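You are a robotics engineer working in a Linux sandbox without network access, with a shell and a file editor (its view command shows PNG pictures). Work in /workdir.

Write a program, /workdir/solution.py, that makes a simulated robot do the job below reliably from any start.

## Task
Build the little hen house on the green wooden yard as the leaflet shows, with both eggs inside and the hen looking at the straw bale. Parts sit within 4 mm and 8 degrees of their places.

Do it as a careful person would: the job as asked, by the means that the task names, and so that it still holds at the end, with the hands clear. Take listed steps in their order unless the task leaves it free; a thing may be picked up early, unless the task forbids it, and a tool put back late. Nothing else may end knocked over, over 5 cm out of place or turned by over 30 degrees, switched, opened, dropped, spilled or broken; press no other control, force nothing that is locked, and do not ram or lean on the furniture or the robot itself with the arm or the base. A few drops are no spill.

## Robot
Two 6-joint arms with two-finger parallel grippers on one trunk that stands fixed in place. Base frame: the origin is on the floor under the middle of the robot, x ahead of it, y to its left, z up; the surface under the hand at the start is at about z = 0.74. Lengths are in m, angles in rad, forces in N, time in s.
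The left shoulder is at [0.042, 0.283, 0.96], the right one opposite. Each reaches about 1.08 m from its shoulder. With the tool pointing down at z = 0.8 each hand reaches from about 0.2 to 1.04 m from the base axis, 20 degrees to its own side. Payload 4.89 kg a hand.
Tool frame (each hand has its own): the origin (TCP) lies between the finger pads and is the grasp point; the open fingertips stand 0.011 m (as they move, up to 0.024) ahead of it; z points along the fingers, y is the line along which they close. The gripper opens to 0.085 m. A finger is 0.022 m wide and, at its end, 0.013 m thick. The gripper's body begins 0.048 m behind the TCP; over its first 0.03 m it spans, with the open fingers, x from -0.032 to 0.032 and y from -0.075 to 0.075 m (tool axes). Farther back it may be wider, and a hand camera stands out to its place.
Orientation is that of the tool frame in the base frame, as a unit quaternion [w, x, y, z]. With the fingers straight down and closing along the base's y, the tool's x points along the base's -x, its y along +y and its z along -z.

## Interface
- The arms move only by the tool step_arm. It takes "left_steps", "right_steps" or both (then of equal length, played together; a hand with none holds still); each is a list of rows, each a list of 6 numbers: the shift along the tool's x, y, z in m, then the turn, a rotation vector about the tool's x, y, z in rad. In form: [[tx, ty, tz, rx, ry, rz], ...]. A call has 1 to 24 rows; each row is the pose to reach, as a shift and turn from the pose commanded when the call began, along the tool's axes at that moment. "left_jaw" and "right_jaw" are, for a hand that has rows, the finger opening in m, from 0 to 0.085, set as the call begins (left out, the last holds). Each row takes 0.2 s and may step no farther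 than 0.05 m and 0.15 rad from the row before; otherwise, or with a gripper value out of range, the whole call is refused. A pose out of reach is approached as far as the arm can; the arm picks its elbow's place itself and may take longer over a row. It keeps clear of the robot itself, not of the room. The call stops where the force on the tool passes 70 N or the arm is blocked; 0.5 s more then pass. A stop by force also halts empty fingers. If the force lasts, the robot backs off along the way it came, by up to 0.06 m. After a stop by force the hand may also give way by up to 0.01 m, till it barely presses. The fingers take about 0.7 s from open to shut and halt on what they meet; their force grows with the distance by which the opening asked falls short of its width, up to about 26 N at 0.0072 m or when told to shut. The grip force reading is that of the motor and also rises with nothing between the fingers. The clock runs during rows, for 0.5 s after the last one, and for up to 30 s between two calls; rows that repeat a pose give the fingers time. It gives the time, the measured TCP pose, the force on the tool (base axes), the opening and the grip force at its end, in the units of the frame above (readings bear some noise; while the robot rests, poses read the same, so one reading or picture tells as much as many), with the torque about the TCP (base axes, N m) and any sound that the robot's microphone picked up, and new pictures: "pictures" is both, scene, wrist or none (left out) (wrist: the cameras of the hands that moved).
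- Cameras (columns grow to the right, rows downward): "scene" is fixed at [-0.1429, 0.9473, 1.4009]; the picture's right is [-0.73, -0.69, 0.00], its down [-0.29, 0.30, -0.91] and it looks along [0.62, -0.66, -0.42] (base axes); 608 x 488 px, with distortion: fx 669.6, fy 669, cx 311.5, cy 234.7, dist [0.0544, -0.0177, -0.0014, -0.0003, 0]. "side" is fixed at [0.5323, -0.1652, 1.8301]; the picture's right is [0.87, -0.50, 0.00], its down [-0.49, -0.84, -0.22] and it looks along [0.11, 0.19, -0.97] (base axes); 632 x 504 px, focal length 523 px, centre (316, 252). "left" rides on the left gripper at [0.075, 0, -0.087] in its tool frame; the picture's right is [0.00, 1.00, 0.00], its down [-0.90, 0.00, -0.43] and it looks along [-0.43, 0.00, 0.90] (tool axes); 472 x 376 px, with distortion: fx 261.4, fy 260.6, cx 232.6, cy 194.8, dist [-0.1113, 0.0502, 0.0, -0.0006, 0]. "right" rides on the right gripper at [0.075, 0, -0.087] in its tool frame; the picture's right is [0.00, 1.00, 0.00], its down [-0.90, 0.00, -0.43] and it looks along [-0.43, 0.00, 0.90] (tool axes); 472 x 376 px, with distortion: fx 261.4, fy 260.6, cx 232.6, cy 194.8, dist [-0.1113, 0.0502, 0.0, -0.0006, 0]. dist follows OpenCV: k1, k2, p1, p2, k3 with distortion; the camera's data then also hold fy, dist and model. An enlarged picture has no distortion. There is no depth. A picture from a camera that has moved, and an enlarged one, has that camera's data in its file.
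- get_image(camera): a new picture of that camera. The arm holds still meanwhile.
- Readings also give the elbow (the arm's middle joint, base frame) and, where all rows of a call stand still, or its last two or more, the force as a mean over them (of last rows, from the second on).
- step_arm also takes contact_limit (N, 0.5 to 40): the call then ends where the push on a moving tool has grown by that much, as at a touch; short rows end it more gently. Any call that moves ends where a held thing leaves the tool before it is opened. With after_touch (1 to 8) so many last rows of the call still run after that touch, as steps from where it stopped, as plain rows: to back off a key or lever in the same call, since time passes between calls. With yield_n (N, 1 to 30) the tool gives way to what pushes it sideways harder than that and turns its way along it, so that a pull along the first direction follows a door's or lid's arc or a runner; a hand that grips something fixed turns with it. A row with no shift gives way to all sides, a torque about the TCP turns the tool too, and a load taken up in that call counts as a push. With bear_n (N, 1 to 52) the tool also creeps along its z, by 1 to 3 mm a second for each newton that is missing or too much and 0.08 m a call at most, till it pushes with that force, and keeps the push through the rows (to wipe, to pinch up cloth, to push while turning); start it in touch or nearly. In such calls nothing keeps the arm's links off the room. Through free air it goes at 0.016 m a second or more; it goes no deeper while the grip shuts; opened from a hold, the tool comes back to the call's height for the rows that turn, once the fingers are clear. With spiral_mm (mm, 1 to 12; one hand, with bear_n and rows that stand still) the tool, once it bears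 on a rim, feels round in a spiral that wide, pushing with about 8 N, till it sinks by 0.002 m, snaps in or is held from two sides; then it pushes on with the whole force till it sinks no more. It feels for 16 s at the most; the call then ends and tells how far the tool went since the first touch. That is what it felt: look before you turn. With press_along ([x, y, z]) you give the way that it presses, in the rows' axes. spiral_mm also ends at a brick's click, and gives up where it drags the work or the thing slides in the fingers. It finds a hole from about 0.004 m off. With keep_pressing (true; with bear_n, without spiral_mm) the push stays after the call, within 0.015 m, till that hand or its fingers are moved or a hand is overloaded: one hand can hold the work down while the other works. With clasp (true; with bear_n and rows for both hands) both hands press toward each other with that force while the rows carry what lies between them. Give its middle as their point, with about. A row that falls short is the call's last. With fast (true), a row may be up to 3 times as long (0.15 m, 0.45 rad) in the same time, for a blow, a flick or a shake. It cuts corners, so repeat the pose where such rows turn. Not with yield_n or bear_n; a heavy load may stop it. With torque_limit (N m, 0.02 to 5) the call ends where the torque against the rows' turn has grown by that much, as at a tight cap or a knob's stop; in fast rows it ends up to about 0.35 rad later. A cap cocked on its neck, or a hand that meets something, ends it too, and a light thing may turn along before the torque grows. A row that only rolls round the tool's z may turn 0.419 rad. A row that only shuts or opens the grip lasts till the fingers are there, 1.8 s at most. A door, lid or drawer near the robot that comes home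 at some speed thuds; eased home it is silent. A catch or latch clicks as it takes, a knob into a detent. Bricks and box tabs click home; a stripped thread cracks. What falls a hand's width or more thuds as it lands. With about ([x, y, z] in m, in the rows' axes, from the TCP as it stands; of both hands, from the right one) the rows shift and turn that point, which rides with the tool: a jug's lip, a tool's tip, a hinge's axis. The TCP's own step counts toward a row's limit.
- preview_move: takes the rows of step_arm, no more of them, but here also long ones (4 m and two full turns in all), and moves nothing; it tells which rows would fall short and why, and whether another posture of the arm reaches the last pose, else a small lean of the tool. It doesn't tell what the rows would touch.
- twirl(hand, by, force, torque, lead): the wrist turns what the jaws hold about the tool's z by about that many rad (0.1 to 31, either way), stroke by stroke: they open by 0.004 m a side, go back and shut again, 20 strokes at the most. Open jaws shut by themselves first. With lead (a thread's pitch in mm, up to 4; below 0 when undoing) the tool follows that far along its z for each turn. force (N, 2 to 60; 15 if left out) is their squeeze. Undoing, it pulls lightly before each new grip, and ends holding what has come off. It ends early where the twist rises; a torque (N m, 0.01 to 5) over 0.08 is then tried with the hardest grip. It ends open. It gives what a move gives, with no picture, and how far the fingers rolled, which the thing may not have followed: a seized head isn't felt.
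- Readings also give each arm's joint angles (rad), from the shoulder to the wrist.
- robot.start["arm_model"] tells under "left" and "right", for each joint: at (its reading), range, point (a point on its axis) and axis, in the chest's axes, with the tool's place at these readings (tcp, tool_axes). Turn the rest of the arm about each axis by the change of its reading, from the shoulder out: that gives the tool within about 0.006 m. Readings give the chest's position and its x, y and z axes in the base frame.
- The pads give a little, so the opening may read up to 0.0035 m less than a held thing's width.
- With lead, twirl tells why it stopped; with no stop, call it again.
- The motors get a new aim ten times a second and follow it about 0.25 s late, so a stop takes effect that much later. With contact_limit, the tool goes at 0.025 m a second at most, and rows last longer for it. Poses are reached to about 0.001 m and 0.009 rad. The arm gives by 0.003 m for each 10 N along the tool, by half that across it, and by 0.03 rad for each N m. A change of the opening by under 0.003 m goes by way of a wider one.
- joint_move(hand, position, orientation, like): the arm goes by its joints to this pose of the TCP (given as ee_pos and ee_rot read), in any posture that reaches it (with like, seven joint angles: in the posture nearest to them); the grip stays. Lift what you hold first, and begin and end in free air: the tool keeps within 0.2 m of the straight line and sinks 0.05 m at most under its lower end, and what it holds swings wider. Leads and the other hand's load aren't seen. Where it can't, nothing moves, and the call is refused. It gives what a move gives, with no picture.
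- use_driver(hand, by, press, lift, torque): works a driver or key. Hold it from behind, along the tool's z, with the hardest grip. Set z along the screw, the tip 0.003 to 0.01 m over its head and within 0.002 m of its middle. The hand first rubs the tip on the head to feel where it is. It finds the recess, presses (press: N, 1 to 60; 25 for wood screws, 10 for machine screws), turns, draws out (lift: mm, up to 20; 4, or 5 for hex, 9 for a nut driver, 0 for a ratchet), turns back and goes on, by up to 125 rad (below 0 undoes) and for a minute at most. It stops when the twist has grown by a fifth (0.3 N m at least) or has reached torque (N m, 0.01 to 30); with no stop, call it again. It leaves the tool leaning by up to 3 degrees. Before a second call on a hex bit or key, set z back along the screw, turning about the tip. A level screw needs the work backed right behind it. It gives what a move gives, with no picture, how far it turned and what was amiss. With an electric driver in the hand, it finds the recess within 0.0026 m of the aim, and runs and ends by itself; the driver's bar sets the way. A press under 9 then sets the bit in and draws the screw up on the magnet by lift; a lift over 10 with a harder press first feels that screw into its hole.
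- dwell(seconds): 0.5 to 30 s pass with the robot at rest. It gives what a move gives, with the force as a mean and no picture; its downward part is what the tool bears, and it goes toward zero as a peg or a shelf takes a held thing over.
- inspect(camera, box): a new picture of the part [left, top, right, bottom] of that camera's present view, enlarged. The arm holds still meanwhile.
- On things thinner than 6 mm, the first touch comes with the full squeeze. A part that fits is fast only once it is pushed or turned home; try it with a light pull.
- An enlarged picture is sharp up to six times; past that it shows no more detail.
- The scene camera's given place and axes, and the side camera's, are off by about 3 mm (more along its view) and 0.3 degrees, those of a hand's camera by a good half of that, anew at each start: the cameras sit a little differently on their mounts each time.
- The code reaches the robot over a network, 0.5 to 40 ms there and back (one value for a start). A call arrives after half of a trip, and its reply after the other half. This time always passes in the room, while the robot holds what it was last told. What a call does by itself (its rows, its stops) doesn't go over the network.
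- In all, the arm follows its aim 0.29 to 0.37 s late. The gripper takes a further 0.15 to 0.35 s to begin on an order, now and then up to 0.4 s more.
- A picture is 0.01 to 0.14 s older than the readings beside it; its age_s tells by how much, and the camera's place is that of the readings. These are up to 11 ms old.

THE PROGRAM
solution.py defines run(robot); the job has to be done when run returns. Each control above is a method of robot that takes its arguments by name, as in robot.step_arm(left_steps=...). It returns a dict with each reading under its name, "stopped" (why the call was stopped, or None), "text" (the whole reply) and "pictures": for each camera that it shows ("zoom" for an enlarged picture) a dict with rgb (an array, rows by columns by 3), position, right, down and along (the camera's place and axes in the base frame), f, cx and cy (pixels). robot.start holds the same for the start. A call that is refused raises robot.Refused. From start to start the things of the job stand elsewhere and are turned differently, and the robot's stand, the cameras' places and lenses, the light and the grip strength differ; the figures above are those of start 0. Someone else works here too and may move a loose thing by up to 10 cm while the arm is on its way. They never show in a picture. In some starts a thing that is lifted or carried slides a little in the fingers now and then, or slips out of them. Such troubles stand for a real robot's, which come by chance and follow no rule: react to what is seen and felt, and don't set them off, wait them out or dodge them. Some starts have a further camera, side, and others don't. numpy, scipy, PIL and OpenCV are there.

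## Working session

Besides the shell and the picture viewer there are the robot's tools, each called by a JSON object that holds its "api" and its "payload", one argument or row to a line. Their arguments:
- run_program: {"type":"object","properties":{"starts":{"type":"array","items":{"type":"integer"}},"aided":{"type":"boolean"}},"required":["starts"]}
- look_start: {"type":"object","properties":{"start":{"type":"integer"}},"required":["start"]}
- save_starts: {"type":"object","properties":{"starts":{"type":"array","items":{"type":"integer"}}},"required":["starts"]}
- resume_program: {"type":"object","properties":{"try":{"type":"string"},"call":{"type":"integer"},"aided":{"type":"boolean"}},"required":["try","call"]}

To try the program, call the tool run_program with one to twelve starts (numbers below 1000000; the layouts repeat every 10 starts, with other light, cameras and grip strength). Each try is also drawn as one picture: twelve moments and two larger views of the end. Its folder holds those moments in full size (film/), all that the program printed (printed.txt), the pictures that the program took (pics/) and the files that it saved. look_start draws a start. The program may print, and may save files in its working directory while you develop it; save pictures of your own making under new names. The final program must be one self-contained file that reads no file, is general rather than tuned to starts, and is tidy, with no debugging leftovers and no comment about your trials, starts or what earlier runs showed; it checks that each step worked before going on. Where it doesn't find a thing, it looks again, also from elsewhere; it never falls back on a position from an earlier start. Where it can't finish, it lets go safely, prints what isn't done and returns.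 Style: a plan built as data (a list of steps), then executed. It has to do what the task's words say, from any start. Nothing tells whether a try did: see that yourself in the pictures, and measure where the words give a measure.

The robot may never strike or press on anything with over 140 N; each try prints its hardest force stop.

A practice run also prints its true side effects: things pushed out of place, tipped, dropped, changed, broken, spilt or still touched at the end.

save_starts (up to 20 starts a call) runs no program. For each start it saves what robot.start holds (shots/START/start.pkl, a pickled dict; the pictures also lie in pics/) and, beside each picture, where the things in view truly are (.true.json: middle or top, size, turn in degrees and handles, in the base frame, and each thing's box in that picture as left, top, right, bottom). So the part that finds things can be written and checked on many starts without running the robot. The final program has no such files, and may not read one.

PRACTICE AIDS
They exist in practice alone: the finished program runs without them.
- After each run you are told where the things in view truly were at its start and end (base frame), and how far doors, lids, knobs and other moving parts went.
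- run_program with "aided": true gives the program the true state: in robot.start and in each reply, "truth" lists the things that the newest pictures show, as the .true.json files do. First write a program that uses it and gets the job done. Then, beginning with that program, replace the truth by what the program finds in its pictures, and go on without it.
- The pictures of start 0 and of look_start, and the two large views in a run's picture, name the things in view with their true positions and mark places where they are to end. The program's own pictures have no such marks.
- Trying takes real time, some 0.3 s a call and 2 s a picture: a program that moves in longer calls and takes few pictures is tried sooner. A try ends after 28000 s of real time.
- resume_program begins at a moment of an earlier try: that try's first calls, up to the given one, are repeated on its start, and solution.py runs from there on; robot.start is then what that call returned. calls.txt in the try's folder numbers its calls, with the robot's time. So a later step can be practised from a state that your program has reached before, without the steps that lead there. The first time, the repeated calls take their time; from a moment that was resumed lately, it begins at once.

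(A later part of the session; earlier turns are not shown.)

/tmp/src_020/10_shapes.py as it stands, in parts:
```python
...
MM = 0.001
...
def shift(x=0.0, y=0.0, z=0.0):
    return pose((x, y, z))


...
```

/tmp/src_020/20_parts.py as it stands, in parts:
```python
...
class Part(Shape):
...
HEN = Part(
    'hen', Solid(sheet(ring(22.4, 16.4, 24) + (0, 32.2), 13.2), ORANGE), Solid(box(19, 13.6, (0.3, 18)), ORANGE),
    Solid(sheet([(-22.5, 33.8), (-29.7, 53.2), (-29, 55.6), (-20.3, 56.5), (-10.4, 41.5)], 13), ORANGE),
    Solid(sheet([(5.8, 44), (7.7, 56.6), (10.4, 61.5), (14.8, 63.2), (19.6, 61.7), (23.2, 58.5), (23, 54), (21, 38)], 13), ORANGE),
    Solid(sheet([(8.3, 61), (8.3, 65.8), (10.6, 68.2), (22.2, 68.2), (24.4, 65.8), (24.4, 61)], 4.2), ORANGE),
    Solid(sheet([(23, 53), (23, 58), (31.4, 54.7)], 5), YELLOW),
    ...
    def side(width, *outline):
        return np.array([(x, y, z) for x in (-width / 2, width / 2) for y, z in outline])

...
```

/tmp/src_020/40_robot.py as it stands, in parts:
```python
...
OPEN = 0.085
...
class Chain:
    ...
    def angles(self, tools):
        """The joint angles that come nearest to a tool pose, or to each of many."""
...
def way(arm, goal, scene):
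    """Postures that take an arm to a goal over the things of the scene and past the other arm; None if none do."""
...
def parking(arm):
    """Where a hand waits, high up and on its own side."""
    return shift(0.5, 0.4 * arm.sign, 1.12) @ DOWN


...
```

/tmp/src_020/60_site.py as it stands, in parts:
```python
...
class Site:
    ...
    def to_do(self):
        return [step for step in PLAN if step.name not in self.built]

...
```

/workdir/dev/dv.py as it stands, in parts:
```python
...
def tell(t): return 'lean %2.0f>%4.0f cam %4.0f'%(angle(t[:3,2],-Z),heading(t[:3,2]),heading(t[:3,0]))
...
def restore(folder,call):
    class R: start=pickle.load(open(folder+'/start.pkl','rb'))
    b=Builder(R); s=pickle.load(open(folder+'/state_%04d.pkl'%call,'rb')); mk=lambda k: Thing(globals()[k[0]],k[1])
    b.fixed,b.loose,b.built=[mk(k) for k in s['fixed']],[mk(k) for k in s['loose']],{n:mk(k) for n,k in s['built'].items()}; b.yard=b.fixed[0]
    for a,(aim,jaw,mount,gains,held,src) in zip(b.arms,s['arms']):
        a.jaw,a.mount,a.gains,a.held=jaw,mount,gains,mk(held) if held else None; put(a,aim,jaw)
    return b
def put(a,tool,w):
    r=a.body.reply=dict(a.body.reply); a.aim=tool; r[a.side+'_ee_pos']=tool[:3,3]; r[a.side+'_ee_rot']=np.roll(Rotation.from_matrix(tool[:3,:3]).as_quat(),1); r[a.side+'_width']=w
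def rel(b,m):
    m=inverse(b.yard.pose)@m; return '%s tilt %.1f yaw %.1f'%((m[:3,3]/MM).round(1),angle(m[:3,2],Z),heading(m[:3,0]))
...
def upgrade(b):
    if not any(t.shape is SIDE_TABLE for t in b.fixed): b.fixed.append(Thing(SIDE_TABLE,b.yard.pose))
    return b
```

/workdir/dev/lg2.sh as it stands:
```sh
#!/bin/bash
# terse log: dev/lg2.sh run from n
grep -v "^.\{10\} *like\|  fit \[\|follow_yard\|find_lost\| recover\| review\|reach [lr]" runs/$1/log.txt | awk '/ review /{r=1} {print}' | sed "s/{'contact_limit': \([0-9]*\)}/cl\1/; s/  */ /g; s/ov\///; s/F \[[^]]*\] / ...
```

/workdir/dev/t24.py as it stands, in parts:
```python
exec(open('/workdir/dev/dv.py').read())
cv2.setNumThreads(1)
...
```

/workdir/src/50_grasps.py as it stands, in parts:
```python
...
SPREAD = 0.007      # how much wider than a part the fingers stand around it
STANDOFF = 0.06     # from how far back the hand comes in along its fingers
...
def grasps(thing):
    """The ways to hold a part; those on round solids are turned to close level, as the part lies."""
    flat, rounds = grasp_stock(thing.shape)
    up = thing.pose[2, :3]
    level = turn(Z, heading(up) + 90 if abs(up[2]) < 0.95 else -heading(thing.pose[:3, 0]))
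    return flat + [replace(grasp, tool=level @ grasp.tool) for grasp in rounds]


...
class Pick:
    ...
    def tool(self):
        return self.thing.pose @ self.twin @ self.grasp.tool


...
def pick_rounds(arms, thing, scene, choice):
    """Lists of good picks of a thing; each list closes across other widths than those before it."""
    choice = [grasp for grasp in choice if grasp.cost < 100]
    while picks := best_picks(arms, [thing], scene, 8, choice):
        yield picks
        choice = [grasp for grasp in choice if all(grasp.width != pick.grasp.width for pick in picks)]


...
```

```bash
cd /workdir && W=200 dev/lg2.sh 021_start95 "= back wall" 130
```

```text
 813/ 188 build ======== back wall call 363
 813/ 193 pick_up right cost 88(22) w 4 tip [ 6. 0. 25.] lean 15>8 cam 179
 829/ 193 measure plain wall share 0.80 w 135 [ 82.7 -257.6 -21.7] tilt 2.4 yaw -0.0 054_plain_wall
 844/ 193 move r cl20 tip [ 82.3 -258. 79. ] tilt 2.1 yaw -0.1 w 4.0 
 844/ 193 pick_up -> width 4.0
 847/ 194 move r {} tip [ 76.2 -142.5 114.1] tilt 2.9 yaw 41.6 w 0.1 the held thing left the tool; the commanded pose is now the measured one
 847/ 194 TEXT [heard: thud, stopped in row 11 (right hand): the held thing left the tool; the commanded pose is now the measured one]
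 847/ 194 TROUBLE the plain wall slipped out of the fingers
 884/ 202 find plain wall
 884/ 206 rated [(plai, 354, 0.7), (plai, 168, 0.77), (plai, 0, 0.0), (plai, 0, 0.0), (plai, -33, 0.02)] [ 91.3 -294.3 -5.4] tilt 90.6 yaw -179.9 056_r_plain_wall
 884/ 206 rated [(plai, -51, 0.01), (plai, -164, 0.2)] [ 76.8 -142.3 113.6] tilt 3.0 yaw 41.4 057_r_plain_wall
 904/ 212 rated [(plai, 429, 0.77), (plai, 422, 0.76)] [ 91.4 -294.7 -5.7] tilt 90.4 yaw 0.0 058_r_plain_wall
 904/ 213 rated [(plai, 433, 0.77), (plai, 50, 0.47), (plai, 0, 0.0), (plai, -166, 0.18), (plai, -216, 0.07)] [ 91.4 -294.7 -5.7] tilt 90.4 yaw -179.9 059_r_plain_wall
 904/ 213 find -> True
 925/ 216 measure post share 0.74 w 659 [-49.7 -59.6 -17.8] tilt 0.2 yaw 0.9 060_post
 925/ 216 measure post share 0.73 w 727 [-49.5 60.1 -18. ] tilt 0.1 yaw 0.2 061_post
 925/ 217 measure post share 0.82 w 769 [ 49.9 -59.6 -18. ] tilt 0.0 yaw 0.7 062_post
 925/ 218 measure post share 0.78 w 773 [ 50.1 60.2 -18. ] tilt 0.1 yaw -0.1 063_post
 925/ 218 measure egg share 0.62 w 75 [ 0.6 -15.3 6.3] tilt 0.2 yaw -0.0 064_egg
 925/ 218 measure egg share 0.68 w 69 [-0.1 16.5 6.4] tilt 0.5 yaw -0.4 065_egg
 925/ 219 measure nest share 0.61 w 171 [ 0.4 0.5 -6.1] tilt 0.6 yaw -0.3 066_nest
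 925/ 219 build ======== back wall call 405
 925/ 266 pick_up right cost 45(18) w 4 tip [ 0. 0. 50.] lean 1>92 cam 180
 959/ 267 measure window wall share 0.86 w 131 [ 83.1 -301.7 -21.8] tilt 2.4 yaw -0.0 067_window_wall
 973/ 267 move r cl20 tip [ 83.3 -302. 79.4] tilt 2.3 yaw 0.3 w 3.9 
 973/ 267 pick_up -> width 3.9
 973/ 267 put_aside 
 982/ 267 move r cl15 tip [ -69.1 -218.9 4.2] tilt 2.3 yaw 0.3 w 3.9 
 985/ 267 move r cl3 tip [ -70.2 -218. -25.8] tilt 2.3 yaw 0.3 w 3.9 CONTACT
 989/ 267 TROUBLE the plain wall was hemmed in
1030/ 277 find window wall
1030/ 283 rated [(wind, 1049, 0.78), (wind, 20, 0.36), (wind, -23, 0.31), (wind, -134, 0.12), (wind, -167, 0.09)] [ -70.8 -203.7 -24.5] tilt 72.5 yaw -178.6 069_r_window_wall
1030/ 284 rated [(wind, -513, 0.11)] [ -70.5 -220.6 -26.8] tilt 4.2 yaw 1.4 070_r_window_wall
1054/ 291 rated [(wind, 701, 0.71), (wind, -231, 0.23), (wind, -307, 0.19)] [ -70.6 -203.4 -24.5] tilt 72.3 yaw -178.8 071_r_window_wall
1054/ 293 rated [(wind, 666, 0.7), (wind, 2, 0.34), (wind, -127, 0.28), (wind, -146, 0.07), (wind, -160, 0.05)] [ -70.6 -203.3 -24.6] tilt 72.2 yaw -178.7 072_r_window_wall
1054/ 293 find -> True
1075/ 295 measure post share 0.82 w 851 [-50.1 -59.5 -18.3] tilt 0.1 yaw 0.7 073_post
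1075/ 296 measure post share 0.83 w 709 [-49.7 59.8 -18.3] tilt 0.2 yaw 0.3 074_post
1075/ 297 measure post share 0.80 w 965 [ 49.9 -59.7 -18.3] tilt 0.1 yaw 0.4 075_post
1075/ 297 measure post share 0.75 w 859 [ 50.1 60. -18.2] tilt 0.3 yaw -0.3 076_post
1075/ 298 measure egg share 0.60 w 69 [ 0.6 -15.3 5.8] tilt 0.6 yaw -0.1 077_egg
1075/ 298 measure egg share 0.75 w 87 [ 0.3 16.3 5.9] tilt 1.0 yaw -0.4 078_egg
1075/ 299 measure nest share 0.62 w 184 [ 0.3 0.5 -6.5] tilt 0.6 yaw -0.5 079_nest
1075/ 299 build ======== back wall call 448
1075/ 349 pick_up right cost 44(17) w 4 tip [-0. 0. 21.] lean 0>-122 cam 180
1109/ 349 measure gable share 0.90 w 164 [ 83.2 -213.5 -7.3] tilt 0.3 yaw 0.0 080_gable
1118/ 349 move r cl20 tip [ 83.5 -213.4 21.5] tilt 0.4 yaw 0.1 w 4.0 
1118/ 349 pick_up -> width 4.0
1118/ 349 put_aside 
1126/ 350 move r cl15 tip [ -10.4 -140.5 13.8] tilt 0.2 yaw 0.1 w 4.0 
1130/ 350 move r cl3 tip [ -10.1 -140.4 -16.5] tilt 0.1 yaw 0.1 w 4.0 CONTACT
1133/ 350 TROUBLE the plain wall was hemmed in
1177/ 360 find gable
1177/ 367 rated [(gabl, 700, 0.79), (gabl, 0, 0.0), (gabl, 0, 0.0), (gabl, -11, 0.05), (gabl, -131, 0.01)] [ -9.7 -140.9 -16.9] tilt 0.3 yaw -0.1 082_r_gable
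1177/ 367 rated [(gabl, 699, 0.79)] [ -9.6 -140.9 -17. ] tilt 0.2 yaw -0.1 083_r_gable
1198/ 373 rated [(gabl, 610, 0.8), (gabl, 10, 0.38), (gabl, -19, 0.32), (gabl, -31, 0.19), (gabl, -129, 0.05)] [ -9.8 -140.5 -17.1] tilt 0.1 yaw 180.0 084_r_gable
1198/ 374 rated [(gabl, 618, 0.8), (gabl, 616, 0.8)] [ -9.8 -140.5 -17.1] tilt 0.1 yaw -0.0 085_r_gable
1198/ 374 find -> True
1218/ 377 measure post share 0.77 w 736 [-49.5 -59.8 -18.2] tilt 0.3 yaw 0.2 086_post
1218/ 378 measure post share 0.74 w 784 [-49.5 59.9 -18.3] tilt 0.1 yaw -0.4 087_post
1218/ 378 measure post share 0.78 w 800 [ 50.1 -59.7 -18.5] tilt 0.1 yaw 0.6 088_post
1218/ 379 measure post share 0.76 w 880 [ 50.2 60. -18.3] tilt 0.1 yaw -0.3 089_post
1218/ 379 measure egg share 0.72 w 90 [ 0.5 -15.4 5.8] tilt 0.2 yaw 0.1 090_egg
1218/ 380 measure egg share 0.65 w 53 [ 0.1 16.4 5.8] tilt 0.4 yaw -0.2 091_egg
1218/ 380 measure nest share 0.72 w 208 [ 0.3 0.4 -6.4] tilt 0.3 yaw -0.4 092_nest
1218/ 380 build ======== back wall call 488
1218/ 432 pick_up right cost 120(79) w 79 tip [-29. 0. 40.] lean 0>-87 cam -180
1254/ 432 measure plain wall share 0.84 w 202 [ 91. -216.5 -6.3] tilt 89.9 yaw 0.1 093_plain_wall
1263/ 432 move r {} tool [ 120.6 -255.8 16.6] tilt 178.9 yaw 179.9 w 48.9 the force on the tool passed its limit at 70 N (the readings are from after the stop); the commanded pose is now the measured 
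1267/ 432 TROUBLE the fingers missed the plain wall
1267/ 432 TROUBLE the fingers missed the plain wall
1312/ 441 find plain wall
1312/ 445 rated [(plai, 812, 0.81), (plai, -50, 0.02)] [ 90.8 -312.9 -6.2] tilt 90.1 yaw 178.4 095_r_plain_wall
1312/ 445 rated [(plai, -124, 0.26)] [ 93.1 -219.3 -5.7] tilt 90.3 yaw -1.3 096_r_plain_wall
1331/ 450 rated [(plai, 759, 0.88)] [ 92.8 -233.8 -6.4] tilt 89.9 yaw 178.5 097_r_plain_wall
1331/ 450 rated [(plai, 767, 0.88), (plai, 110, 0.42), (plai, -53, 0.01)] [ 90.8 -312.8 -6.2] tilt 90.1 yaw 178.5 098_r_plain_wall
1331/ 450 find -> True
1348/ 453 measure post share 0.80 w 806 [-49.6 -59.9 -18.4] tilt 0.2 yaw 0.5 099_post
1348/ 454 measure post share 0.74 w 693 [-49.5 60. -18.5] tilt 0.1 yaw 0.2 100_post
1348/ 454 measure post share 0.80 w 911 [ 50. -59.7 -18.5] tilt 0.0 yaw 0.8 101_post
1348/ 455 measure post share 0.78 w 831 [ 50.5 60.1 -18.2] tilt 0.3 yaw -0.0 102_post
1348/ 455 measure egg share 0.70 w 83 [ 0.6 -15.6 5.8] tilt 0.5 yaw -0.0 103_egg
1348/ 455 measure egg share 0.78 w 84 [ 0.2 16.2 5.7] tilt 0.6 yaw -0.2 104_egg
1348/ 456 measure nest share 0.64 w 163 [ 0.6 0.5 -6.5] tilt 0.9 yaw -0.5 105_nest
1348/ 456 build ======== back wall call 529
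1348/ 503 TROUBLE no hand can get at the plain wall
1411/ 511 measure post share 0.79 w 698 [-49.8 -59.6 -17.9] tilt 0.1 yaw 0.5 107_post
1411/ 511 measure post share 0.76 w 593 [-49.5 60. -18.2] tilt 0.1 yaw -0.1 108_post
1411/ 512 measure post share 0.75 w 727 [ 50.1 -59.5 -18.1] tilt 0.2 yaw 0.3 109_post
1411/ 513 measure post share 0.73 w 607 [ 49.9 60.5 -18.2] tilt 0.0 yaw -0.3 110_post
1411/ 513 measure egg share 0.61 w 75 [ 0.4 -15.2 6.1] tilt 0.2 yaw 0.0 111_egg
1411/ 513 measure egg share 0.68 w 80 [ 0. 16.5 6. ] tilt 0.2 yaw -0.6 112_egg
1411/ 514 measure nest share 0.59 w 193 [ 0.1 0.6 -6.2] tilt 0.2 yaw -0.5 113_nest
1411/ 514 build ======== back wall call 542
1411/ 559 TROUBLE no hand can get at the plain wall
1470/ 566 measure post share 0.82 w 738 [-49.7 -59.5 -18. ] tilt 0.1 yaw 0.4 115_post
1470/ 567 measure post share 0.80 w 509 [-49.1 60.1 -18.1] tilt 0.1 yaw -0.3 116_post
1470/ 567 measure post share 0.78 w 904 [ 50.2 -59.7 -18.1] tilt 0.1 yaw -0.0 117_post
1470/ 568 measure post share 0.71 w 587 [ 50.5 60.3 -18.1] tilt 0.2 yaw -0.2 118_post
1470/ 568 measure egg share 0.64 w 77 [ 0.9 -15.6 6.1] tilt 0.3 yaw 0.0 119_egg
1470/ 569 measure egg share 0.78 w 109 [ 0.6 16. 6.1] tilt 1.1 yaw -0.8 120_egg
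1470/ 569 measure nest share 0.66 w 245 [ 0.6 0.3 -6.2] tilt 0.4 yaw -0.6 121_nest
1470/ 569 build ======== back wall call 554
1470/ 613 TROUBLE no hand can get at the plain wall
1530/ 620 measure post share 0.77 w 698 [-49.9 -59.7 -17.8] tilt 0.0 yaw 1.0 123_post
1530/ 621 measure post share 0.80 w 848 [-49.6 59.9 -17.9] tilt 0.1 yaw 0.5 124_post
1530/ 621 measure post share 0.76 w 721 [ 50. -59.7 -17.8] tilt 0.2 yaw 0.9 125_post
1530/ 622 measure post share 0.74 w 977 [ 50. 60.1 -17.9] tilt 0.0 yaw 0.1 126_post
1530/ 622 measure egg share 0.66 w 91 [ 0.6 -15.3 6.4] tilt 0.8 yaw -0.2 127_egg
1530/ 622 measure egg share 0.62 w 64 [ 0.4 16.1 6.3] tilt 1.5 yaw -0.6 128_egg
1530/ 623 measure nest share 0.69 w 232 [ 0.5 0.5 -6.1] tilt 0.6 yaw -0.5 129_nest
1530/ 623 build ======== back wall call 567
1530/ 666 TROUBLE no hand can get at the plain wall
1593/ 673 measure post share 0.82 w 704 [-50. -59.3 -18.2] tilt 0.3 yaw -0.1 131_post
1593/ 673 measure post share 0.78 w 675 [-49.6 60.1 -18.2] tilt 0.0 yaw -0.3 132_post
1593/ 674 measure post share 0.78 w 791 [ 49.9 -59.5 -18.3] tilt 0.2 yaw 0.3 133_post
1593/ 674 measure post share 0.74 w 902 [ 50. 60.1 -18.2] tilt 0.0 yaw -0.4 134_post
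1593/ 675 measure egg share 0.72 w 93 [ 0.5 -15.2 6. ] tilt 0.7 yaw -0.1 135_egg
1593/ 675 measure egg share 0.63 w 56 [ 0.2 16.3 6. ] tilt 0.8 yaw -0.5 136_egg
1593/ 676 measure nest share 0.70 w 237 [ 0.3 0.5 -6.4] tilt 0.1 yaw -0.4 137_nest
1593/ 676 build ======== back wall call 580
1593/ 722 TROUBLE no hand can get at the plain wall
1652/ 728 measure post share 0.83 w 738 [-49.8 -59.6 -18.1] tilt 0.0 yaw 0.2 139_post
1652/ 729 measure post share 0.79 w 488 [-49.4 60. -18.1] tilt 0.1 yaw -0.2 140_post
1652/ 729 measure post share 0.78 w 886 [ 50.1 -59.7 -18.1] tilt 0.1 yaw 0.1 141_post
1652/ 730 measure post share 0.72 w 606 [ 50.3 60.4 -18.2] tilt 0.1 yaw 0.2 142_post
1652/ 730 measure egg share 0.63 w 73 [ 0.8 -15.5 6. ] tilt 0.4 yaw -0.3 143_egg
1652/ 730 measure egg share 0.78 w 106 [ 0.6 16.3 6. ] tilt 1.2 yaw -0.6 144_egg
1652/ 731 measure nest share 0.65 w 237 [ 0.6 0.4 -6.4] tilt 0.5 yaw -0.5 145_nest
1652/ 731 build ======== back wall call 592
```

View /workdir/runs/021_start95/film.png

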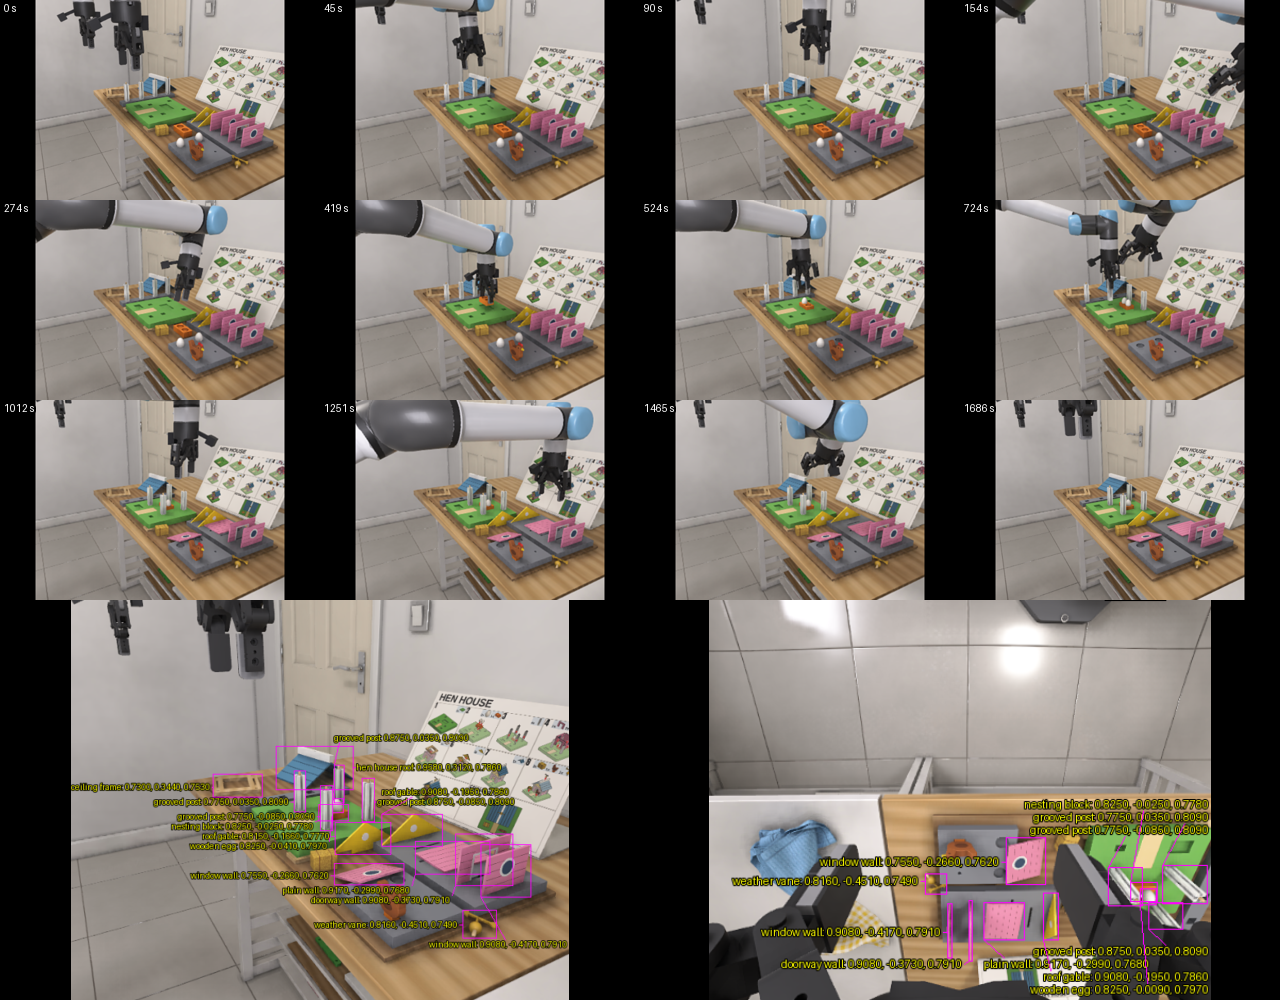

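```bash
cd /workdir && cat > dev/lg3.sh <<'EOF'
#!/bin/bash
# very terse log: dev/lg3.sh run from n
W=400 dev/lg2.sh $1 "$2" 2000 | awk '/ measure /&&!k{next} {k=($0~/pick_up [lr]|insert ->|travel/)} /rated/{sub(/, \(.*\)\]/,"]")} {print}' | grep -v "gauge $\|TEXT\|move . cl\(3\|6\|12\) tip.*[0-9] $" | head -${3:-60} | cut -c1-${W:-150}
EOF
chmod +x dev/lg3.sh; dev/lg3.sh 021_start92 "= hen" 90
```

```text
1514/ 313 build ======== hen call 652
1514/ 325 pick_up right cost 121(42) w 14 tip [-15. 0. 36.] lean 59>-90 cam 90
1543/ 325 measure hen share 0.60 w 58 [-117.1 -368.9 -19.8] tilt 1.2 yaw -90.5 098_hen
1553/ 325 move r cl20 tip [-118.8 -369. 12.9] tilt 1.2 yaw -90.6 w 14.3 
1553/ 325 pick_up -> width 14.3
1556/ 326 move r {} tip [-117.8 -369.8 159. ] tilt 1.2 yaw -90.5 w 0.0 the held thing left the tool; the commanded pose is now the measured one
1556/ 326 TROUBLE the hen slipped out of the fingers
1621/ 340 find hen
1621/ 345 rated [(hen, 475, 0.64)] [ -85.5 -371.6 -1. ] tilt 90.0 yaw -51.9 100_r_hen
1621/ 346 rated [(hen, -19, 0.01)] [-119.1 -365.9 159.3] tilt 3.2 yaw -91.3 101_r_hen
1650/ 352 rated [(hen, 283, 0.59)] [ -85.4 -371.6 -0.7] tilt 89.9 yaw -51.9 102_r_hen
1650/ 354 rated [(hen, 286, 0.6)] [ -85.4 -371.7 -0.7] tilt 89.9 yaw -51.9 103_r_hen
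1650/ 354 find -> True
1677/ 359 build ======== hen call 699
1677/ 408 pick_up left cost 128(81) w 45 tip [ 0. -10. 38.] lean 60>38 cam 38
1677/ 411 TROUBLE the left hand has no free way
1677/ 411 TROUBLE the left hand has no free way
1751/ 424 build ======== hen call 713
1751/ 470 pick_up right cost 130(97) w 45 tip [ 0. -6. 34.] lean 45>38 cam -142
1794/ 471 measure hen share 0.59 w 73 [ -87.2 -372.4 0.8] tilt 90.9 yaw -52.0 109_hen
1807/ 471 move r cl20 tip [ -86.8 -372.4 32.6] tilt 90.6 yaw -52.0 w 44.8 
1807/ 471 pick_up -> width 44.8
1807/ 471 hand_over 
1829/ 485 rated [(hen, 155, 0.65)] [-100. -197.4 247.3] tilt 84.2 yaw 17.8 110_r_hen
1829/ 485 gauge -> 2.8
1852/ 486 hand_over 
1852/ 505 put_aside 
1882/ 506 move l cl15 tip [ -75.9 -200.2 35. ] tilt 83.9 yaw 94.6 w 12.8 
1886/ 506 move l cl3 tip [ -76.2 -201.4 -8. ] tilt 83.9 yaw 94.6 w 12.8 CONTACT
1890/ 506 TROUBLE the hen cant be put in as it is held
1890/ 506 TROUBLE the hen cant be put in as it is held
1950/ 519 find hen
1950/ 522 rated [(hen, 485, 0.64)] [ -77.8 -204.1 -18.9] tilt 90.8 yaw 87.0 114_r_hen
1950/ 522 rated [(hen, -151, 0.24)] [ -78.9 -205.8 -12.1] tilt 81.7 yaw 89.7 115_r_hen
1970/ 527 rated [(hen, 281, 0.57)] [ -77.6 -204. -18.8] tilt 90.3 yaw 86.8 116_r_hen
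1970/ 528 rated [(hen, 274, 0.58)] [ -77.5 -204. -19.1] tilt 90.4 yaw 86.9 117_r_hen
1970/ 528 find -> True
1992/ 532 build ======== hen call 777
1992/ 538 pick_up right cost 66(44) w 19 tip [-0. 3. 2.] lean 0>-175 cam 177
2012/ 539 measure hen share 0.63 w 108 [ -77.9 -205. -18.7] tilt 90.0 yaw 86.8 120_hen
2027/ 539 move r cl20 tip [ -78.1 -204.9 13.2] tilt 90.1 yaw 86.4 w 20.1 
2027/ 539 pick_up -> width 20.1
2027/ 539 put_aside 
2029/ 539 move r cl15 tip [ -75.2 -200.7 10.7] tilt 90.0 yaw 90.2 w 20.1 
2032/ 539 move r cl3 tip [ -75.1 -201.1 -18.8] tilt 90.0 yaw 90.2 w 20.1 CONTACT
2036/ 539 TROUBLE the hen was hemmed in
2100/ 552 find hen
2100/ 555 rated [(hen, 465, 0.62)] [ -75.4 -201.2 -18.9] tilt 90.4 yaw 89.3 122_r_hen
2100/ 555 rated [(hen, 482, 0.64)] [ -75.4 -201.3 -19. ] tilt 90.5 yaw 89.2 123_r_hen
2119/ 559 rated [(hen, 264, 0.59)] [ -75.5 -201.3 -18.9] tilt 89.9 yaw 89.0 124_r_hen
2119/ 560 rated [(hen, 268, 0.59)] [ -75.5 -201.3 -18.6] tilt 90.1 yaw 89.0 125_r_hen
2119/ 560 find -> True
2144/ 565 build ======== hen call 829
2144/ 590 pick_up left cost 79(52) w 59 tip [ 3. 3. 47.] lean 0>-161 cam 14
2179/ 591 measure hen share 0.65 w 109 [ -75.2 -200.9 -17. ] tilt 92.3 yaw 89.4 128_hen
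2193/ 591 move l cl20 tip [ -74.7 -201.6 11.7] tilt 92.0 yaw 89.2 w 0.0 the held thing left the tool; the commanded pose is now the measured one
2193/ 591 TROUBLE the hen slipped out of the fingers
2193/ 591 TROUBLE the hen slipped out of the fingers
2262/ 603 find hen
2262/ 606 rated [(hen, 481, 0.63)] [ -74.5 -201.5 -18.6] tilt 90.8 yaw 87.7 130_r_hen
2262/ 606 rated [(hen, 475, 0.62)] [ -74.5 -201.5 -18.6] tilt 90.8 yaw 87.8 131_r_hen
2284/ 611 rated [(hen, 287, 0.59)] [ -74.4 -201.6 -18.8] tilt 90.3 yaw 87.7 132_r_hen
2284/ 612 rated [(hen, 283, 0.59)] [ -74.4 -201.7 -18.9] tilt 90.3 yaw 87.7 133_r_hen
2284/ 612 find -> True
2314/ 616 build ======== hen call 877
2314/ 640 pick_up right cost 70(47) w 19 tip [-0. 3. 2.] lean 0>172 cam 178
2351/ 640 measure hen share 0.63 w 104 [ -74.7 -202. -18.7] tilt 90.1 yaw 87.5 136_hen
2368/ 640 move r cl20 tip [ -74.8 -203. 12.4] tilt 90.2 yaw 87.6 w 20.1 
2368/ 640 pick_up -> width 20.1
2368/ 640 hand_over 
2390/ 653 rated [(hen, 176, 0.58)] [-100.5 -200. 250.5] tilt 65.1 yaw 2.6 137_r_hen
2390/ 654 gauge -> 1.5
2422/ 655 move l cl15 tip [-105.7 -61. 20.8] tilt 0.2 yaw 90.2 w 14.0 
2422/ 657 rated [(hen, 63, 0.57)] [-105.6 -62.9 20.8] tilt 1.9 yaw 90.4 140_r_hen
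2422/ 658 gauge -> 2.2
2422/ 658 insert lean 62>90 cam 89
2442/ 658 move l cl6 tip [-104.8 -59.8 -9.9] tilt 0.1 yaw 89.8 w 14.0 CONTACT
2444/ 658 insert -> True
2448/ 658 measure hen share 0.58 w 65 [-105.7 -59.9 -10.1] tilt 0.8 yaw 90.2 142_hen
2448/ 658 build ======== weather vane call 932
2448/ 660 pick_up right cost 98(39) w 3 tip [-0. 0. 14.] lean 32>-19 cam -92
2466/ 661 measure weather vane share 0.40 w 13 [ -8.1 -337.6 -8.4] tilt 32.6 yaw -85.4 143_weather_vane
2486/ 661 move r cl20 tip [ -8.4 -338. 23.8] tilt 32.8 yaw -85.2 w 3.8 
2486/ 661 pick_up -> width 3.8
2496/ 665 rated [(weat, -6, 0.33)] [ 0. 5.3 201.7] tilt 1.6 yaw -90.4 144_r_weather_vane
2496/ 666 rated [(weat, 62, 0.55)] [ 0.1 4.3 203.8] tilt 11.0 yaw -90.5 145_r_weather_vane
2496/ 667 gauge -> 7.4
2506/ 670 rated [(weat, 54, 0.52)] [ 0.1 1.2 203.4] tilt 0.6 yaw -90.4 147_r_weather_vane
2506/ 671 gauge -> 0.9
2506/ 671 insert lean 11>88 cam -90
```

```bash
cd /workdir && for f in runs/01[3-9]_*/log.txt runs/02*/log.txt; do r=$(basename $(dirname $f)); awk -v r=$r '/TROUBLE the (plain wall|window wall|doorway wall|gable) slipped/{if(!on){print "---",r,$0}; on=1; next} on&&/rated/{last=$0} on&&/find -> /{sub(/.*\)\] /,"",last); print "   found",$NF,last} on&&/pick_up [lr]|TROUBLE|hand_over|insert ->|push/{s=$0; sub(/^ *[0-9]+\/ *[0-9]+ */,"",s); print "   ",s} on&&/insert -> True/{on=0}' $f | uniq | head -24; done | cut -c1-130
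```

```text
--- 017_start70 1280/ 250  TROUBLE the gable slipped out of the fingers
   found True [  84.2 -170.3   -7.4] tilt 0.1 yaw 0.2 ov/089_r_gable
    pick_up right cost 75(22) w 4 tip [-0.  0. 21.] lean 0>-57 cam -180
    insert -> True
--- 017_start73 1194/ 245   TROUBLE the doorway wall slipped out of the fingers
   found True [  83.1 -345.3  -21.6] tilt 3.5 yaw -180.0 ov/083_r_doorway_wall
    pick_up right cost 71(24) w 4 tip [ 0.  0. 56.] lean 4>92 cam 180
    insert -> True
--- 017_start73 1524/ 307  TROUBLE the gable slipped out of the fingers
   found True [  77.2 -162.5   -4.7] tilt 94.1 yaw 161.1 ov/111_r_gable
    pick_up left cost 95(57) w 68 tip [ 5. -1. 14.] lean 0>114 cam -60
    TROUBLE the fingers missed the gable
   found True [  91.9 -158.6   -3.3] tilt 106.2 yaw -24.4 ov/119_r_gable
    pick_up left cost 109(79) w 22 tip [-47.  -6.   9.] lean 0>142 cam 135
    TROUBLE the gable was hemmed in
   found True [-114.4  345.5   15.7] tilt 145.9 yaw 135.3 ov/127_r_gable
    pick_up left cost 128(40) w 4 tip [-11.   0.  18.] lean 71>135 cam 136
    TROUBLE the left hand has no free way
    pick_up left cost 124(35) w 4 tip [10.  0. 18.] lean 71>135 cam 136
    insert -> True
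--- 017_start74  975/ 223  TROUBLE the window wall slipped out of the fingers
   found True [  84.9 -301.3  -22.3] tilt 0.3 yaw 0.3 ov/075_r_window_wall
    pick_up right cost 73(23) w 4 tip [ 0.  0. 50.] lean 0>113 cam -180
    insert -> True
--- 017_start75 1307/ 269  TROUBLE the gable slipped out of the fingers
   found True [  83.4 -169.7   -8. ] tilt 0.1 yaw -180.0 ov/094_r_gable
    pick_up right cost 84(19) w 4 tip [-6.  0. 22.] lean 15>0 cam 180
    insert -> True
--- 017_start78 2012/ 468   TROUBLE the doorway wall slipped out of the fingers
   found True [  83.1 -343.9  -21.9] tilt 2.1 yaw 180.0 ov/127_r_doorway_wall
    pick_up right cost 73(26) w 4 tip [ 0.  0. 61.] lean 2>-93 cam 180
    insert -> True
--- 017_start78 2319/ 530  TROUBLE the gable slipped out of the fingers
   found True [  87.2 -217.5   -5.5] tilt 90.0 yaw -1.0 ov/154_r_gable
    pick_up right cost 83(48) w 66 tip [-10.   1.  18.] lean 0>-177 cam 150
   found True [  83.1 -210.1   -5.7] tilt 90.1 yaw -1.3 ov/162_r_gable
    pick_up right cost 88(50) w 59 tip [-1.  1. 20.] lean 0>-23 cam -180
    TROUBLE the gable was hemmed in
   found True [-70.2 340.7 -23.8] tilt 90.3 yaw 178.9 ov/170_r_gable
    pick_up left cost 97(60) w 66 tip [13.  1. 19.] lean 0>15 cam -150
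    TROUBLE the fingers missed the gable
   found True [-78.3 364.2 -23.6] tilt 90.0 yaw -4.1 ov/178_r_gable
    pick_up left cost 88(56) w 66 tip [ 6.  1. 15.] lean 0>29 cam -150
    TROUBLE the gable was hemmed in
   found True [-68.8 362.1 -23.9] tilt 90.0 yaw 176.0 ov/186_r_gable
    pick_up left cost 98(59) w 66 tip [ 9.  1. 17.] lean 0>49 cam -150
    TROUBLE the fingers missed the gable
   found True [-72.5 371.6 -23.6] tilt 90.3 yaw 176.3 ov/194_r_gable
    pick_up left cost 75(21) w 16 tip [0. 0. 2.] lean 5>-148 cam -160
    insert -> True
--- 017_start79 1888/ 496  TROUBLE the window wall slipped out of the fingers
   found True [  83.5 -301.9  -22.1] tilt 2.3 yaw 0.1 ov/108_r_window_wall
    pick_up right cost 71(20) w 4 tip [ 0.  0. 50.] lean 2>91 cam -180
    insert -> True
--- 018_start80 1398/ 377  TROUBLE the gable slipped out of the fingers
   found True [  84.3 -170.3   -8.1] tilt 0.1 yaw 179.7 ov/094_r_gable
    pick_up right cost 73(20) w 4 tip [-0.  0. 21.] lean 0>-87 cam 180
    insert -> True
--- 018_start81 1457/ 316  TROUBLE the gable slipped out of the fingers
   found True [  83.8 -213.6   -8.2] tilt 0.2 yaw 0.0 ov/093_r_gable
    pick_up right cost 66(12) w 4 tip [-0.  0.  5.] lean 0>-83 cam 180
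    insert -> True
--- 018_start82 1993/1412   TROUBLE the plain wall slipped out of the fingers
   found True [  82.1 -257.6  -22. ] tilt 2.7 yaw 0.2 ov/110_r_plain_wall
    pick_up right cost 71(19) w 4 tip [ 0.  0. 28.] lean 3>87 cam -180
    insert -> True
--- 018_start82 2509/1499  TROUBLE the gable slipped out of the fingers
   found True [  84.2 -214.4   -8.1] tilt 0.2 yaw 179.9 ov/148_r_gable
    pick_up left cost 64(14) w 4 tip [-0.  0.  5.] lean 0>-69 cam 180
    insert -> True
--- 018_start83 2158/ 564  TROUBLE the gable slipped out of the fingers
   found True [  83.9 -213.6   -7.7] tilt 0.1 yaw 0.1 ov/177_r_gable
    pick_up left cost 60(14) w 4 tip [-0.  0. 13.] lean 0>-101 cam 180
    insert -> True
--- 018_start84 1257/ 296   TROUBLE the window wall slipped out of the fingers
   found True [  86.7 -390.   -14.7] tilt 10.5 yaw 179.2 ov/081_r_window_wall
    pick_up right cost 67(16) w 4 tip [ 0.  0. 42.] lean 10>26 cam 179
   found True [ 174.4 -223.8   -8.5] tilt 101.0 yaw -47.6 ov/096_r_window_wall
    pick_up right cost 125(78) w 79 tip [-29.  -0.  40.] lean 22>-74 cam 138
    hand_over 
    insert -> True
--- 018_start84 1818/ 447  TROUBLE the gable slipped out of the fingers
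   found True [  83.4 -170.7   -7.9] tilt 0.2 yaw 179.9 ov/126_r_gable
    pick_up right cost 71(19) w 4 tip [-0.  0. 21.] lean 0>-109 cam -180
    insert -> True
--- 018_start85 1647/ 412  TROUBLE the gable slipped out of the fingers
   found True [  82.6 -170.    -7.7] tilt 0.1 yaw -179.7 ov/117_r_gable
    pick_up right cost 84(18) w 4 tip [-6.  0. 22.] lean 15>0 cam -180
    insert -> True
--- 018_start86 1513/ 334  TROUBLE the gable slipped out of the fingers
   found True [  84.  -213.4   -7.9] tilt 0.0 yaw 0.0 ov/105_r_gable
    pick_up right cost 60(12) w 4 tip [-0.  0.  5.] lean 0>86 cam 180
    insert -> True
--- 018_start87  972/ 238   TROUBLE the plain wall slipped out of the fingers
   found True [  81.7 -257.1  -22.1] tilt 3.9 yaw -180.0 ov/066_r_plain_wall
    pick_up right cost 89(32) w 4 tip [-19.   0.  50.] lean 4>90 cam -180
    insert -> True
--- 018_start87 1791/ 420  TROUBLE the gable slipped out of the fingers
   found True [  83.7 -213.9   -7.7] tilt 0.1 yaw 0.3 ov/148_r_gable
    pick_up right cost 65(12) w 4 tip [-0.  0.  5.] lean 0>145 cam -180
    insert -> True
--- 021_start94 1139/ 240  TROUBLE the gable slipped out of the fingers
   found True [  82.2 -170.5   -8. ] tilt 0.1 yaw -179.6 ov/081_r_gable
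    pick_up right cost 69(17) w 4 tip [-0.  0. 21.] lean 0>-59 cam -180
    insert -> True
--- 021_start95  847/ 194  TROUBLE the plain wall slipped out of the fingers
   found True [  91.4 -294.7   -5.7] tilt 90.4 yaw -179.9 ov/059_r_plain_wall
    pick_up right cost 45(18) w 4 tip [ 0.  0. 50.] lean 1>92 cam 180
    TROUBLE the plain wall was hemmed in
   found True [ -70.6 -203.3  -24.6] tilt 72.2 yaw -178.7 ov/072_r_window_wall
    pick_up right cost 44(17) w 4 tip [-0.  0. 21.] lean 0>-122 cam 180
    TROUBLE the plain wall was hemmed in
   found True [  -9.8 -140.5  -17.1] tilt 0.1 yaw -0.0 ov/085_r_gable
    pick_up right cost 120(79) w 79 tip [-29.   0.  40.] lean 0>-87 cam -180
    TROUBLE the fingers missed the plain wall
   found True [  90.8 -312.8   -6.2] tilt 90.1 yaw 178.5 ov/098_r_plain_wall
    TROUBLE no hand can get at the plain wall
```

```bash
cd /workdir && for f in runs/01[3-9]_*/log.txt runs/02*/log.txt; do r=$(basename $(dirname $f)); awk -v r=$r '/ pick_up [lr]/{p=$0; sub(/.*pick_up /,"",p)} /pick_up -> /{t=$1+0} /left the tool/{s=$0; sub(/.*tip /,"",s); sub(/F .*/,"",s); on=1; t2=$1+0; cl=($0~/contact_limit.: 20/)?"LIFT":""} on==1&&/TROUBLE/{n=$0; sub(/.*TROUBLE the /,"",n); sub(/ slipped.*/,"",n); on=2} on==2&&/rated/{last=$0} on==2&&/find -> /{sub(/.*\)\] /,"",last); sub(/ov.*/,"",last); print r,n,"|",p,"|",cl,t2-t,"s",s,"->",$NF,last; on=0}' $f; done | sed 's/  */ /g; s/cost //; s/tip \[[^]]*\] //' | cut -c1-200; grep -n "" runs/021_start95/calls.txt | sed -n 492,502p | cut -c1-260
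```

```text
013_start41 right arm was stopped on its way | right 80(17) w 4 lean 15>7 cam 179 | 3 s 808/ 186 TEXT ['heard: thud', 'stopped in row 9 (right hand): the held thing left the tool; the commanded pose i
013_start41 doorway wall didn't come up freely | right 74(23) w 4 lean 2>90 cam 180 | LIFT 55 s [ 83.3 -344.3 39.3] tilt 5.0 yaw 0.0 -> True [ 82.7 -345.1 -21.8] tilt 4.5 yaw 180.0 
013_start50 left arm was stopped on its way | left 64(21) w 44 lean 1>2 cam -179 | 2 s 1622/ 317 TEXT ['heard: thud', 'stopped in row 10 (left hand): the held thing left the tool; the commanded pose i
017_start70 weather vane | right 81(59) w 27 lean 0>72 cam 90 | LIFT 676 s [-136. -146.8 -1.6] tilt 105.5 yaw -77.3 -> True [-139.5 -150.7 -16.9] tilt 105.9 yaw -40.1 
017_start72 nest | left 73(22) w 68 lean 0>-22 cam 130 | 8 s [-0.2 -0.7 31.1] tilt 0.3 yaw -0.1 -> True [ 0.1 0.4 -6. ] tilt 0.2 yaw 179.8 
017_start74 weather vane was hemmed in | right 97(66) w 13 lean 0>18 cam -165 | 14 s [ -69.3 -204.8 11.2] tilt 68.1 yaw -150.8 -> True [ -83.6 -193.7 -17. ] tilt 104.8 yaw -164.1 
017_start75 hen | right 122(46) w 14 lean 36>88 cam 90 | 5 s 1815/ 377 TEXT ['heard: thud', 'stopped in row 20 (right hand): the held thing left the tool; the commanded pose is now the measured one'] 
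017_start75 weather vane | right 98(74) w 18 lean 0>-147 cam -147 | LIFT 130 s [ -52.8 -217.1 -5.7] tilt 105.5 yaw 123.4 -> True [ -51.4 -218.1 -16.6] tilt 104.7 yaw 122.7 
017_start78 gable | right 83(48) w 66 lean 0>-177 cam 150 | LIFT 139 s [ 86.7 -218.1 22.5] tilt 89.4 yaw 179.1 -> True [ 83.1 -210.1 -5.7] tilt 90.1 yaw -1.3 
017_start78 fingers missed the gable | left 97(60) w 66 lean 0>15 cam -150 | 165 s 2753/ 790 move l {} tool [-81.4 319.7 2.4] tilt 179.4 yaw -150.0 -> True [-78.3 364.2 -23.6] tilt 90.0 yaw -4.1 
018_start82 plain wall | right 70(18) w 4 lean 2>88 cam 180 | LIFT 66 s [ 83.6 -257.9 23.2] tilt 2.5 yaw 179.8 -> True [ 82.1 -257.6 -22. ] tilt 2.7 yaw 0.2 
018_start83 ceiling frame | left 86(45) w 28 lean 0>-150 cam -172 | 4 s 1495/ 344 TEXT ['heard: thud', 'stopped in row 15 (left hand): the held thing left the tool; the commanded pose is now the measu
018_start83 ceiling frame | left 96(57) w 28 lean 0>-93 cam 175 | 4 s [ -7.3 121.3 120. ] tilt 0.3 yaw 34.4 -> True [-25.8 160.6 -4.1] tilt 5.6 yaw -136.9 
018_start83 ceiling frame | left 97(56) w 28 lean 6>-91 cam 133 | 4 s [ 10.5 86.2 121.2] tilt 2.6 yaw 18.7 -> True [ 22.6 131.1 40. ] tilt 146.7 yaw -178.2 
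018_start83 weather vane | right 101(71) w 18 lean 0>-166 cam 166 | 5 s 2618/ 739 TEXT ['heard: thud', 'stopped in row 19 (right hand): the held thing left the tool; the commanded pose is now the meas
018_start83 weather vane | right 98(73) w 18 lean 0>143 cam -37 | 37 s 2798/ 781 TEXT ['heard: thud', 'stopped in row 10 (left hand): the held thing left the tool; the commanded pose is now the measur
018_start84 window wall | right 67(16) w 4 lean 10>26 cam 179 | 3 s 1399/ 339 TEXT ['heard: thud', 'stopped in row 12 (right hand): the held thing left the tool; the commanded pose is now the measured
018_start84 fingers missed the weather vane | right 110(82) w 13 lean 0>-151 cam -180 | 104 s 2337/ 586 move r {} tool [ 179. -382.3 15.6] tilt 179.6 yaw -179.4 -> True [ 186.6 -385.9 -25. ] tilt 70.2
018_start84 fingers missed the weather vane | right 115(86) w 13 lean 0>174 cam -176 | 428 s 2661/ 711 move r {} tool [ 180.4 -371.8 15. ] tilt 179.8 yaw -175.9 -> True [ 187.5 -375.8 -24.9] tilt 70.5
018_start85 post | left 71(21) w 18 lean 0>46 cam 180 | 73 s 1126/ 308 TEXT ['heard: thud', 'stopped in row 9 (left hand): the held thing left the tool; the commanded pose is now the measured one'] ->
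018_start85 straw bale | right 85(25) w 44 lean 15>76 cam -103 | 11 s 1938/ 481 TEXT ['heard: thud', 'stopped in row 3 (right hand): the held thing left the tool; the commanded pose is now the measure
021_start88 ceiling frame | left 97(45) w 28 lean 0>-62 cam 90 | 73 s 1218/ 247 TEXT ['heard: thud', 'stopped in row 5 (left hand): the held thing left the tool; the commanded pose is now the measured
021_start88 weather vane | right 115(73) w 18 lean 9>-167 cam -167 | 56 s 1900/ 414 TEXT ['heard: thud', 'stopped in row 19 (left hand): the held thing left the tool; the commanded pose is now the mea
021_start92 nest | left 73(22) w 68 lean 0>-53 cam 130 | 4 s 450/ 153 TEXT ['heard: thud', 'stopped in row 16 (left hand): the held thing left the tool; the commanded pose is now the measured one'] ->
021_start92 hen | right 121(42) w 14 lean 59>-90 cam 90 | 3 s [-117.8 -369.8 159. ] tilt 1.2 yaw -90.5 -> True [ -85.4 -371.7 -0.7] tilt 89.9 yaw -51.9 
021_start92 hen | left 79(52) w 59 lean 0>-161 cam 14 | LIFT 166 s [ -74.7 -201.6 11.7] tilt 92.0 yaw 89.2 -> True [ -74.4 -201.7 -18.9] tilt 90.3 yaw 87.7 
021_start93 hen | right 119(42) w 14 lean 59>-90 cam 91 | 4 s [-127.6 -364.4 173.7] tilt 6.3 yaw -90.7 -> True [ -83.1 -350.3 -0.7] tilt 90.2 yaw -53.8 
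021_start94 gable | right 69(17) w 4 lean 0>-65 cam -180 | 3 s 1139/ 240 TEXT ['heard: thud', 'stopped in row 11 (right hand): the held thing left the tool; the commanded pose is now the measured one'
021_start94 weather vane | right 120(86) w 17 lean 0>155 cam 136 | LIFT 96 s [ 183.3 -396.6 -14.6] tilt 68.5 yaw -150.6 -> True [ 183.9 -396.8 -24.9] tilt 68.6 yaw -151.2 
021_start94 weather vane | right 107(75) w 18 lean 11>118 cam 110 | 41 s 1991/ 488 TEXT ['heard: thud', 'stopped in row 16 (left hand): the held thing left the tool; the commanded pose is now the meas
021_start95 plain wall | right 88(22) w 4 lean 15>8 cam 179 | 3 s 847/ 194 TEXT ['heard: thud', 'stopped in row 11 (right hand): the held thing left the tool; the commanded pose is now the measured on
021_start97 straw bale | right 85(25) w 44 lean 15>105 cam -73 | 3 s [ -76.9 -157.3 122.3] tilt 0.8 yaw -73.2 -> True [ -75.5 -157.3 -25.5] tilt 0.3 yaw 109.9 
492:492 1257.6 s step_arm
493:493 1258.6 s step_arm
494:494 1259.7 s step_arm
495:495 1260.7 s step_arm
496:496 1261.7 s step_arm
497:497 1262.8 s step_arm
498:498 1264.5 s step_arm
499:499 1267.1 s step_arm
500:500 1272.1 s step_arm
501:501 1272.1 s inspect
502:502 1277.3 s step_arm
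```

```bash
cd /workdir && W=220 dev/lg2.sh 021_start92 "^1807" 14; grep -n "reach" runs/021_start92/log.txt | awk -F'[:/]' '$2+0>1790 && $2+0<1860'; cat > dev/t25.py <<'EOF'
exec(open('/workdir/dev/dv.py').read())
cv2.setNumThreads(1)
b=upgrade(restore('/workdir/runs/021_start92',699)); step=b.to_do[0]
thing=[t for t in b.loose if t.shape is HEN][0]
for a in b.arms: print(a.side,rel(b,a.aim))
put(b.arms[1],parking(b.arms[1]),OPEN)
for rnd in pick_rounds(b.arms,thing,b.scene,grasps(thing)):
    for p in rnd:
        a=p.arm; o=a.other; keep=o.aim; put(o,parking(o),OPEN); a.jaw=p.grasp.width+SPREAD
        w=way(a,p.tool@shift(z=-STANDOFF),b.scene); put(o,keep,OPEN)
        print(a.side[0],round(p.cost),round(p.grasp.width/MM),tell(p.tool),w and len(w), a.chain.angles(p.tool).round(2))
EOF
python3 dev/t25.py
```

```text
1807/ 471 move r cl20 tip [ -86.8 -372.4 32.6] tilt 90.6 yaw -52.0 w 44.8 
1807/ 471 pick_up -> width 44.8
1807/ 471 hand_over 
1824/ 482 gauge 
1829/ 485 rated [(hen, 155, 0.65), (hen, 147, 0.64), (hen, 127, 0.6), (hen, 100, 0.54), (hen, -101, 0.13)] [-100. -197.4 247.3] tilt 84.2 yaw 17.8 110_r_hen
1829/ 485 gauge -> 2.8
1834/ 485 measure hen share 0.68 w 168 [-100. -197.3 247.1] tilt 84.1 yaw 17.9 112_hen
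1852/ 486 hand_over 
1852/ 505 put_aside 
1882/ 506 move l cl15 tip [ -75.9 -200.2 35. ] tilt 83.9 yaw 94.6 w 12.8 
1886/ 506 move l cl3 tip [ -76.2 -201.4 -8. ] tilt 83.9 yaw 94.6 w 12.8 CONTACT
1890/ 506 TROUBLE the hen cant be put in as it is held
1890/ 506 TROUBLE the hen cant be put in as it is held
1950/ 519 find hen
447:1799/ 471   reach r off aim [0.32 0.18 0.33]
456:1838/ 485   reach l off aim [ 0.76 -0.17  0.49]
left [ 97.1 100.9 243.1] tilt 140.4 yaw 40.0
right [-175.1 -525.5  346.5] tilt 179.9 yaw -180.0
l 125 45 lean 60>  38 cam   38 None [ 0.97  1.26  0.74  1.9   2.62 -1.45]
l 127 45 lean 60>  38 cam -142 None [0.97 1.26 0.74 1.9  2.62 1.69]
r 132 45 lean 45>  38 cam -142 19 [-0.13  0.65  2.34  3.6   1.04 -0.62]
r 134 45 lean 45>  38 cam -142 19 [-0.14  0.67  2.36  3.63  1.03 -0.64]
r 135 45 lean 45>  38 cam   38 29 [-0.13  0.65  2.34  3.6   1.04  2.52]
r 137 45 lean 45>  38 cam   38 29 [-0.14  0.67  2.36  3.63  1.03  2.51]
l 142 45 lean 45>  38 cam -142 None [0.92 1.17 0.8  1.96 2.36 1.59]
l 142 45 lean 45>  38 cam   38 None [ 0.92  1.17  0.8   1.96  2.36 -1.56]
```

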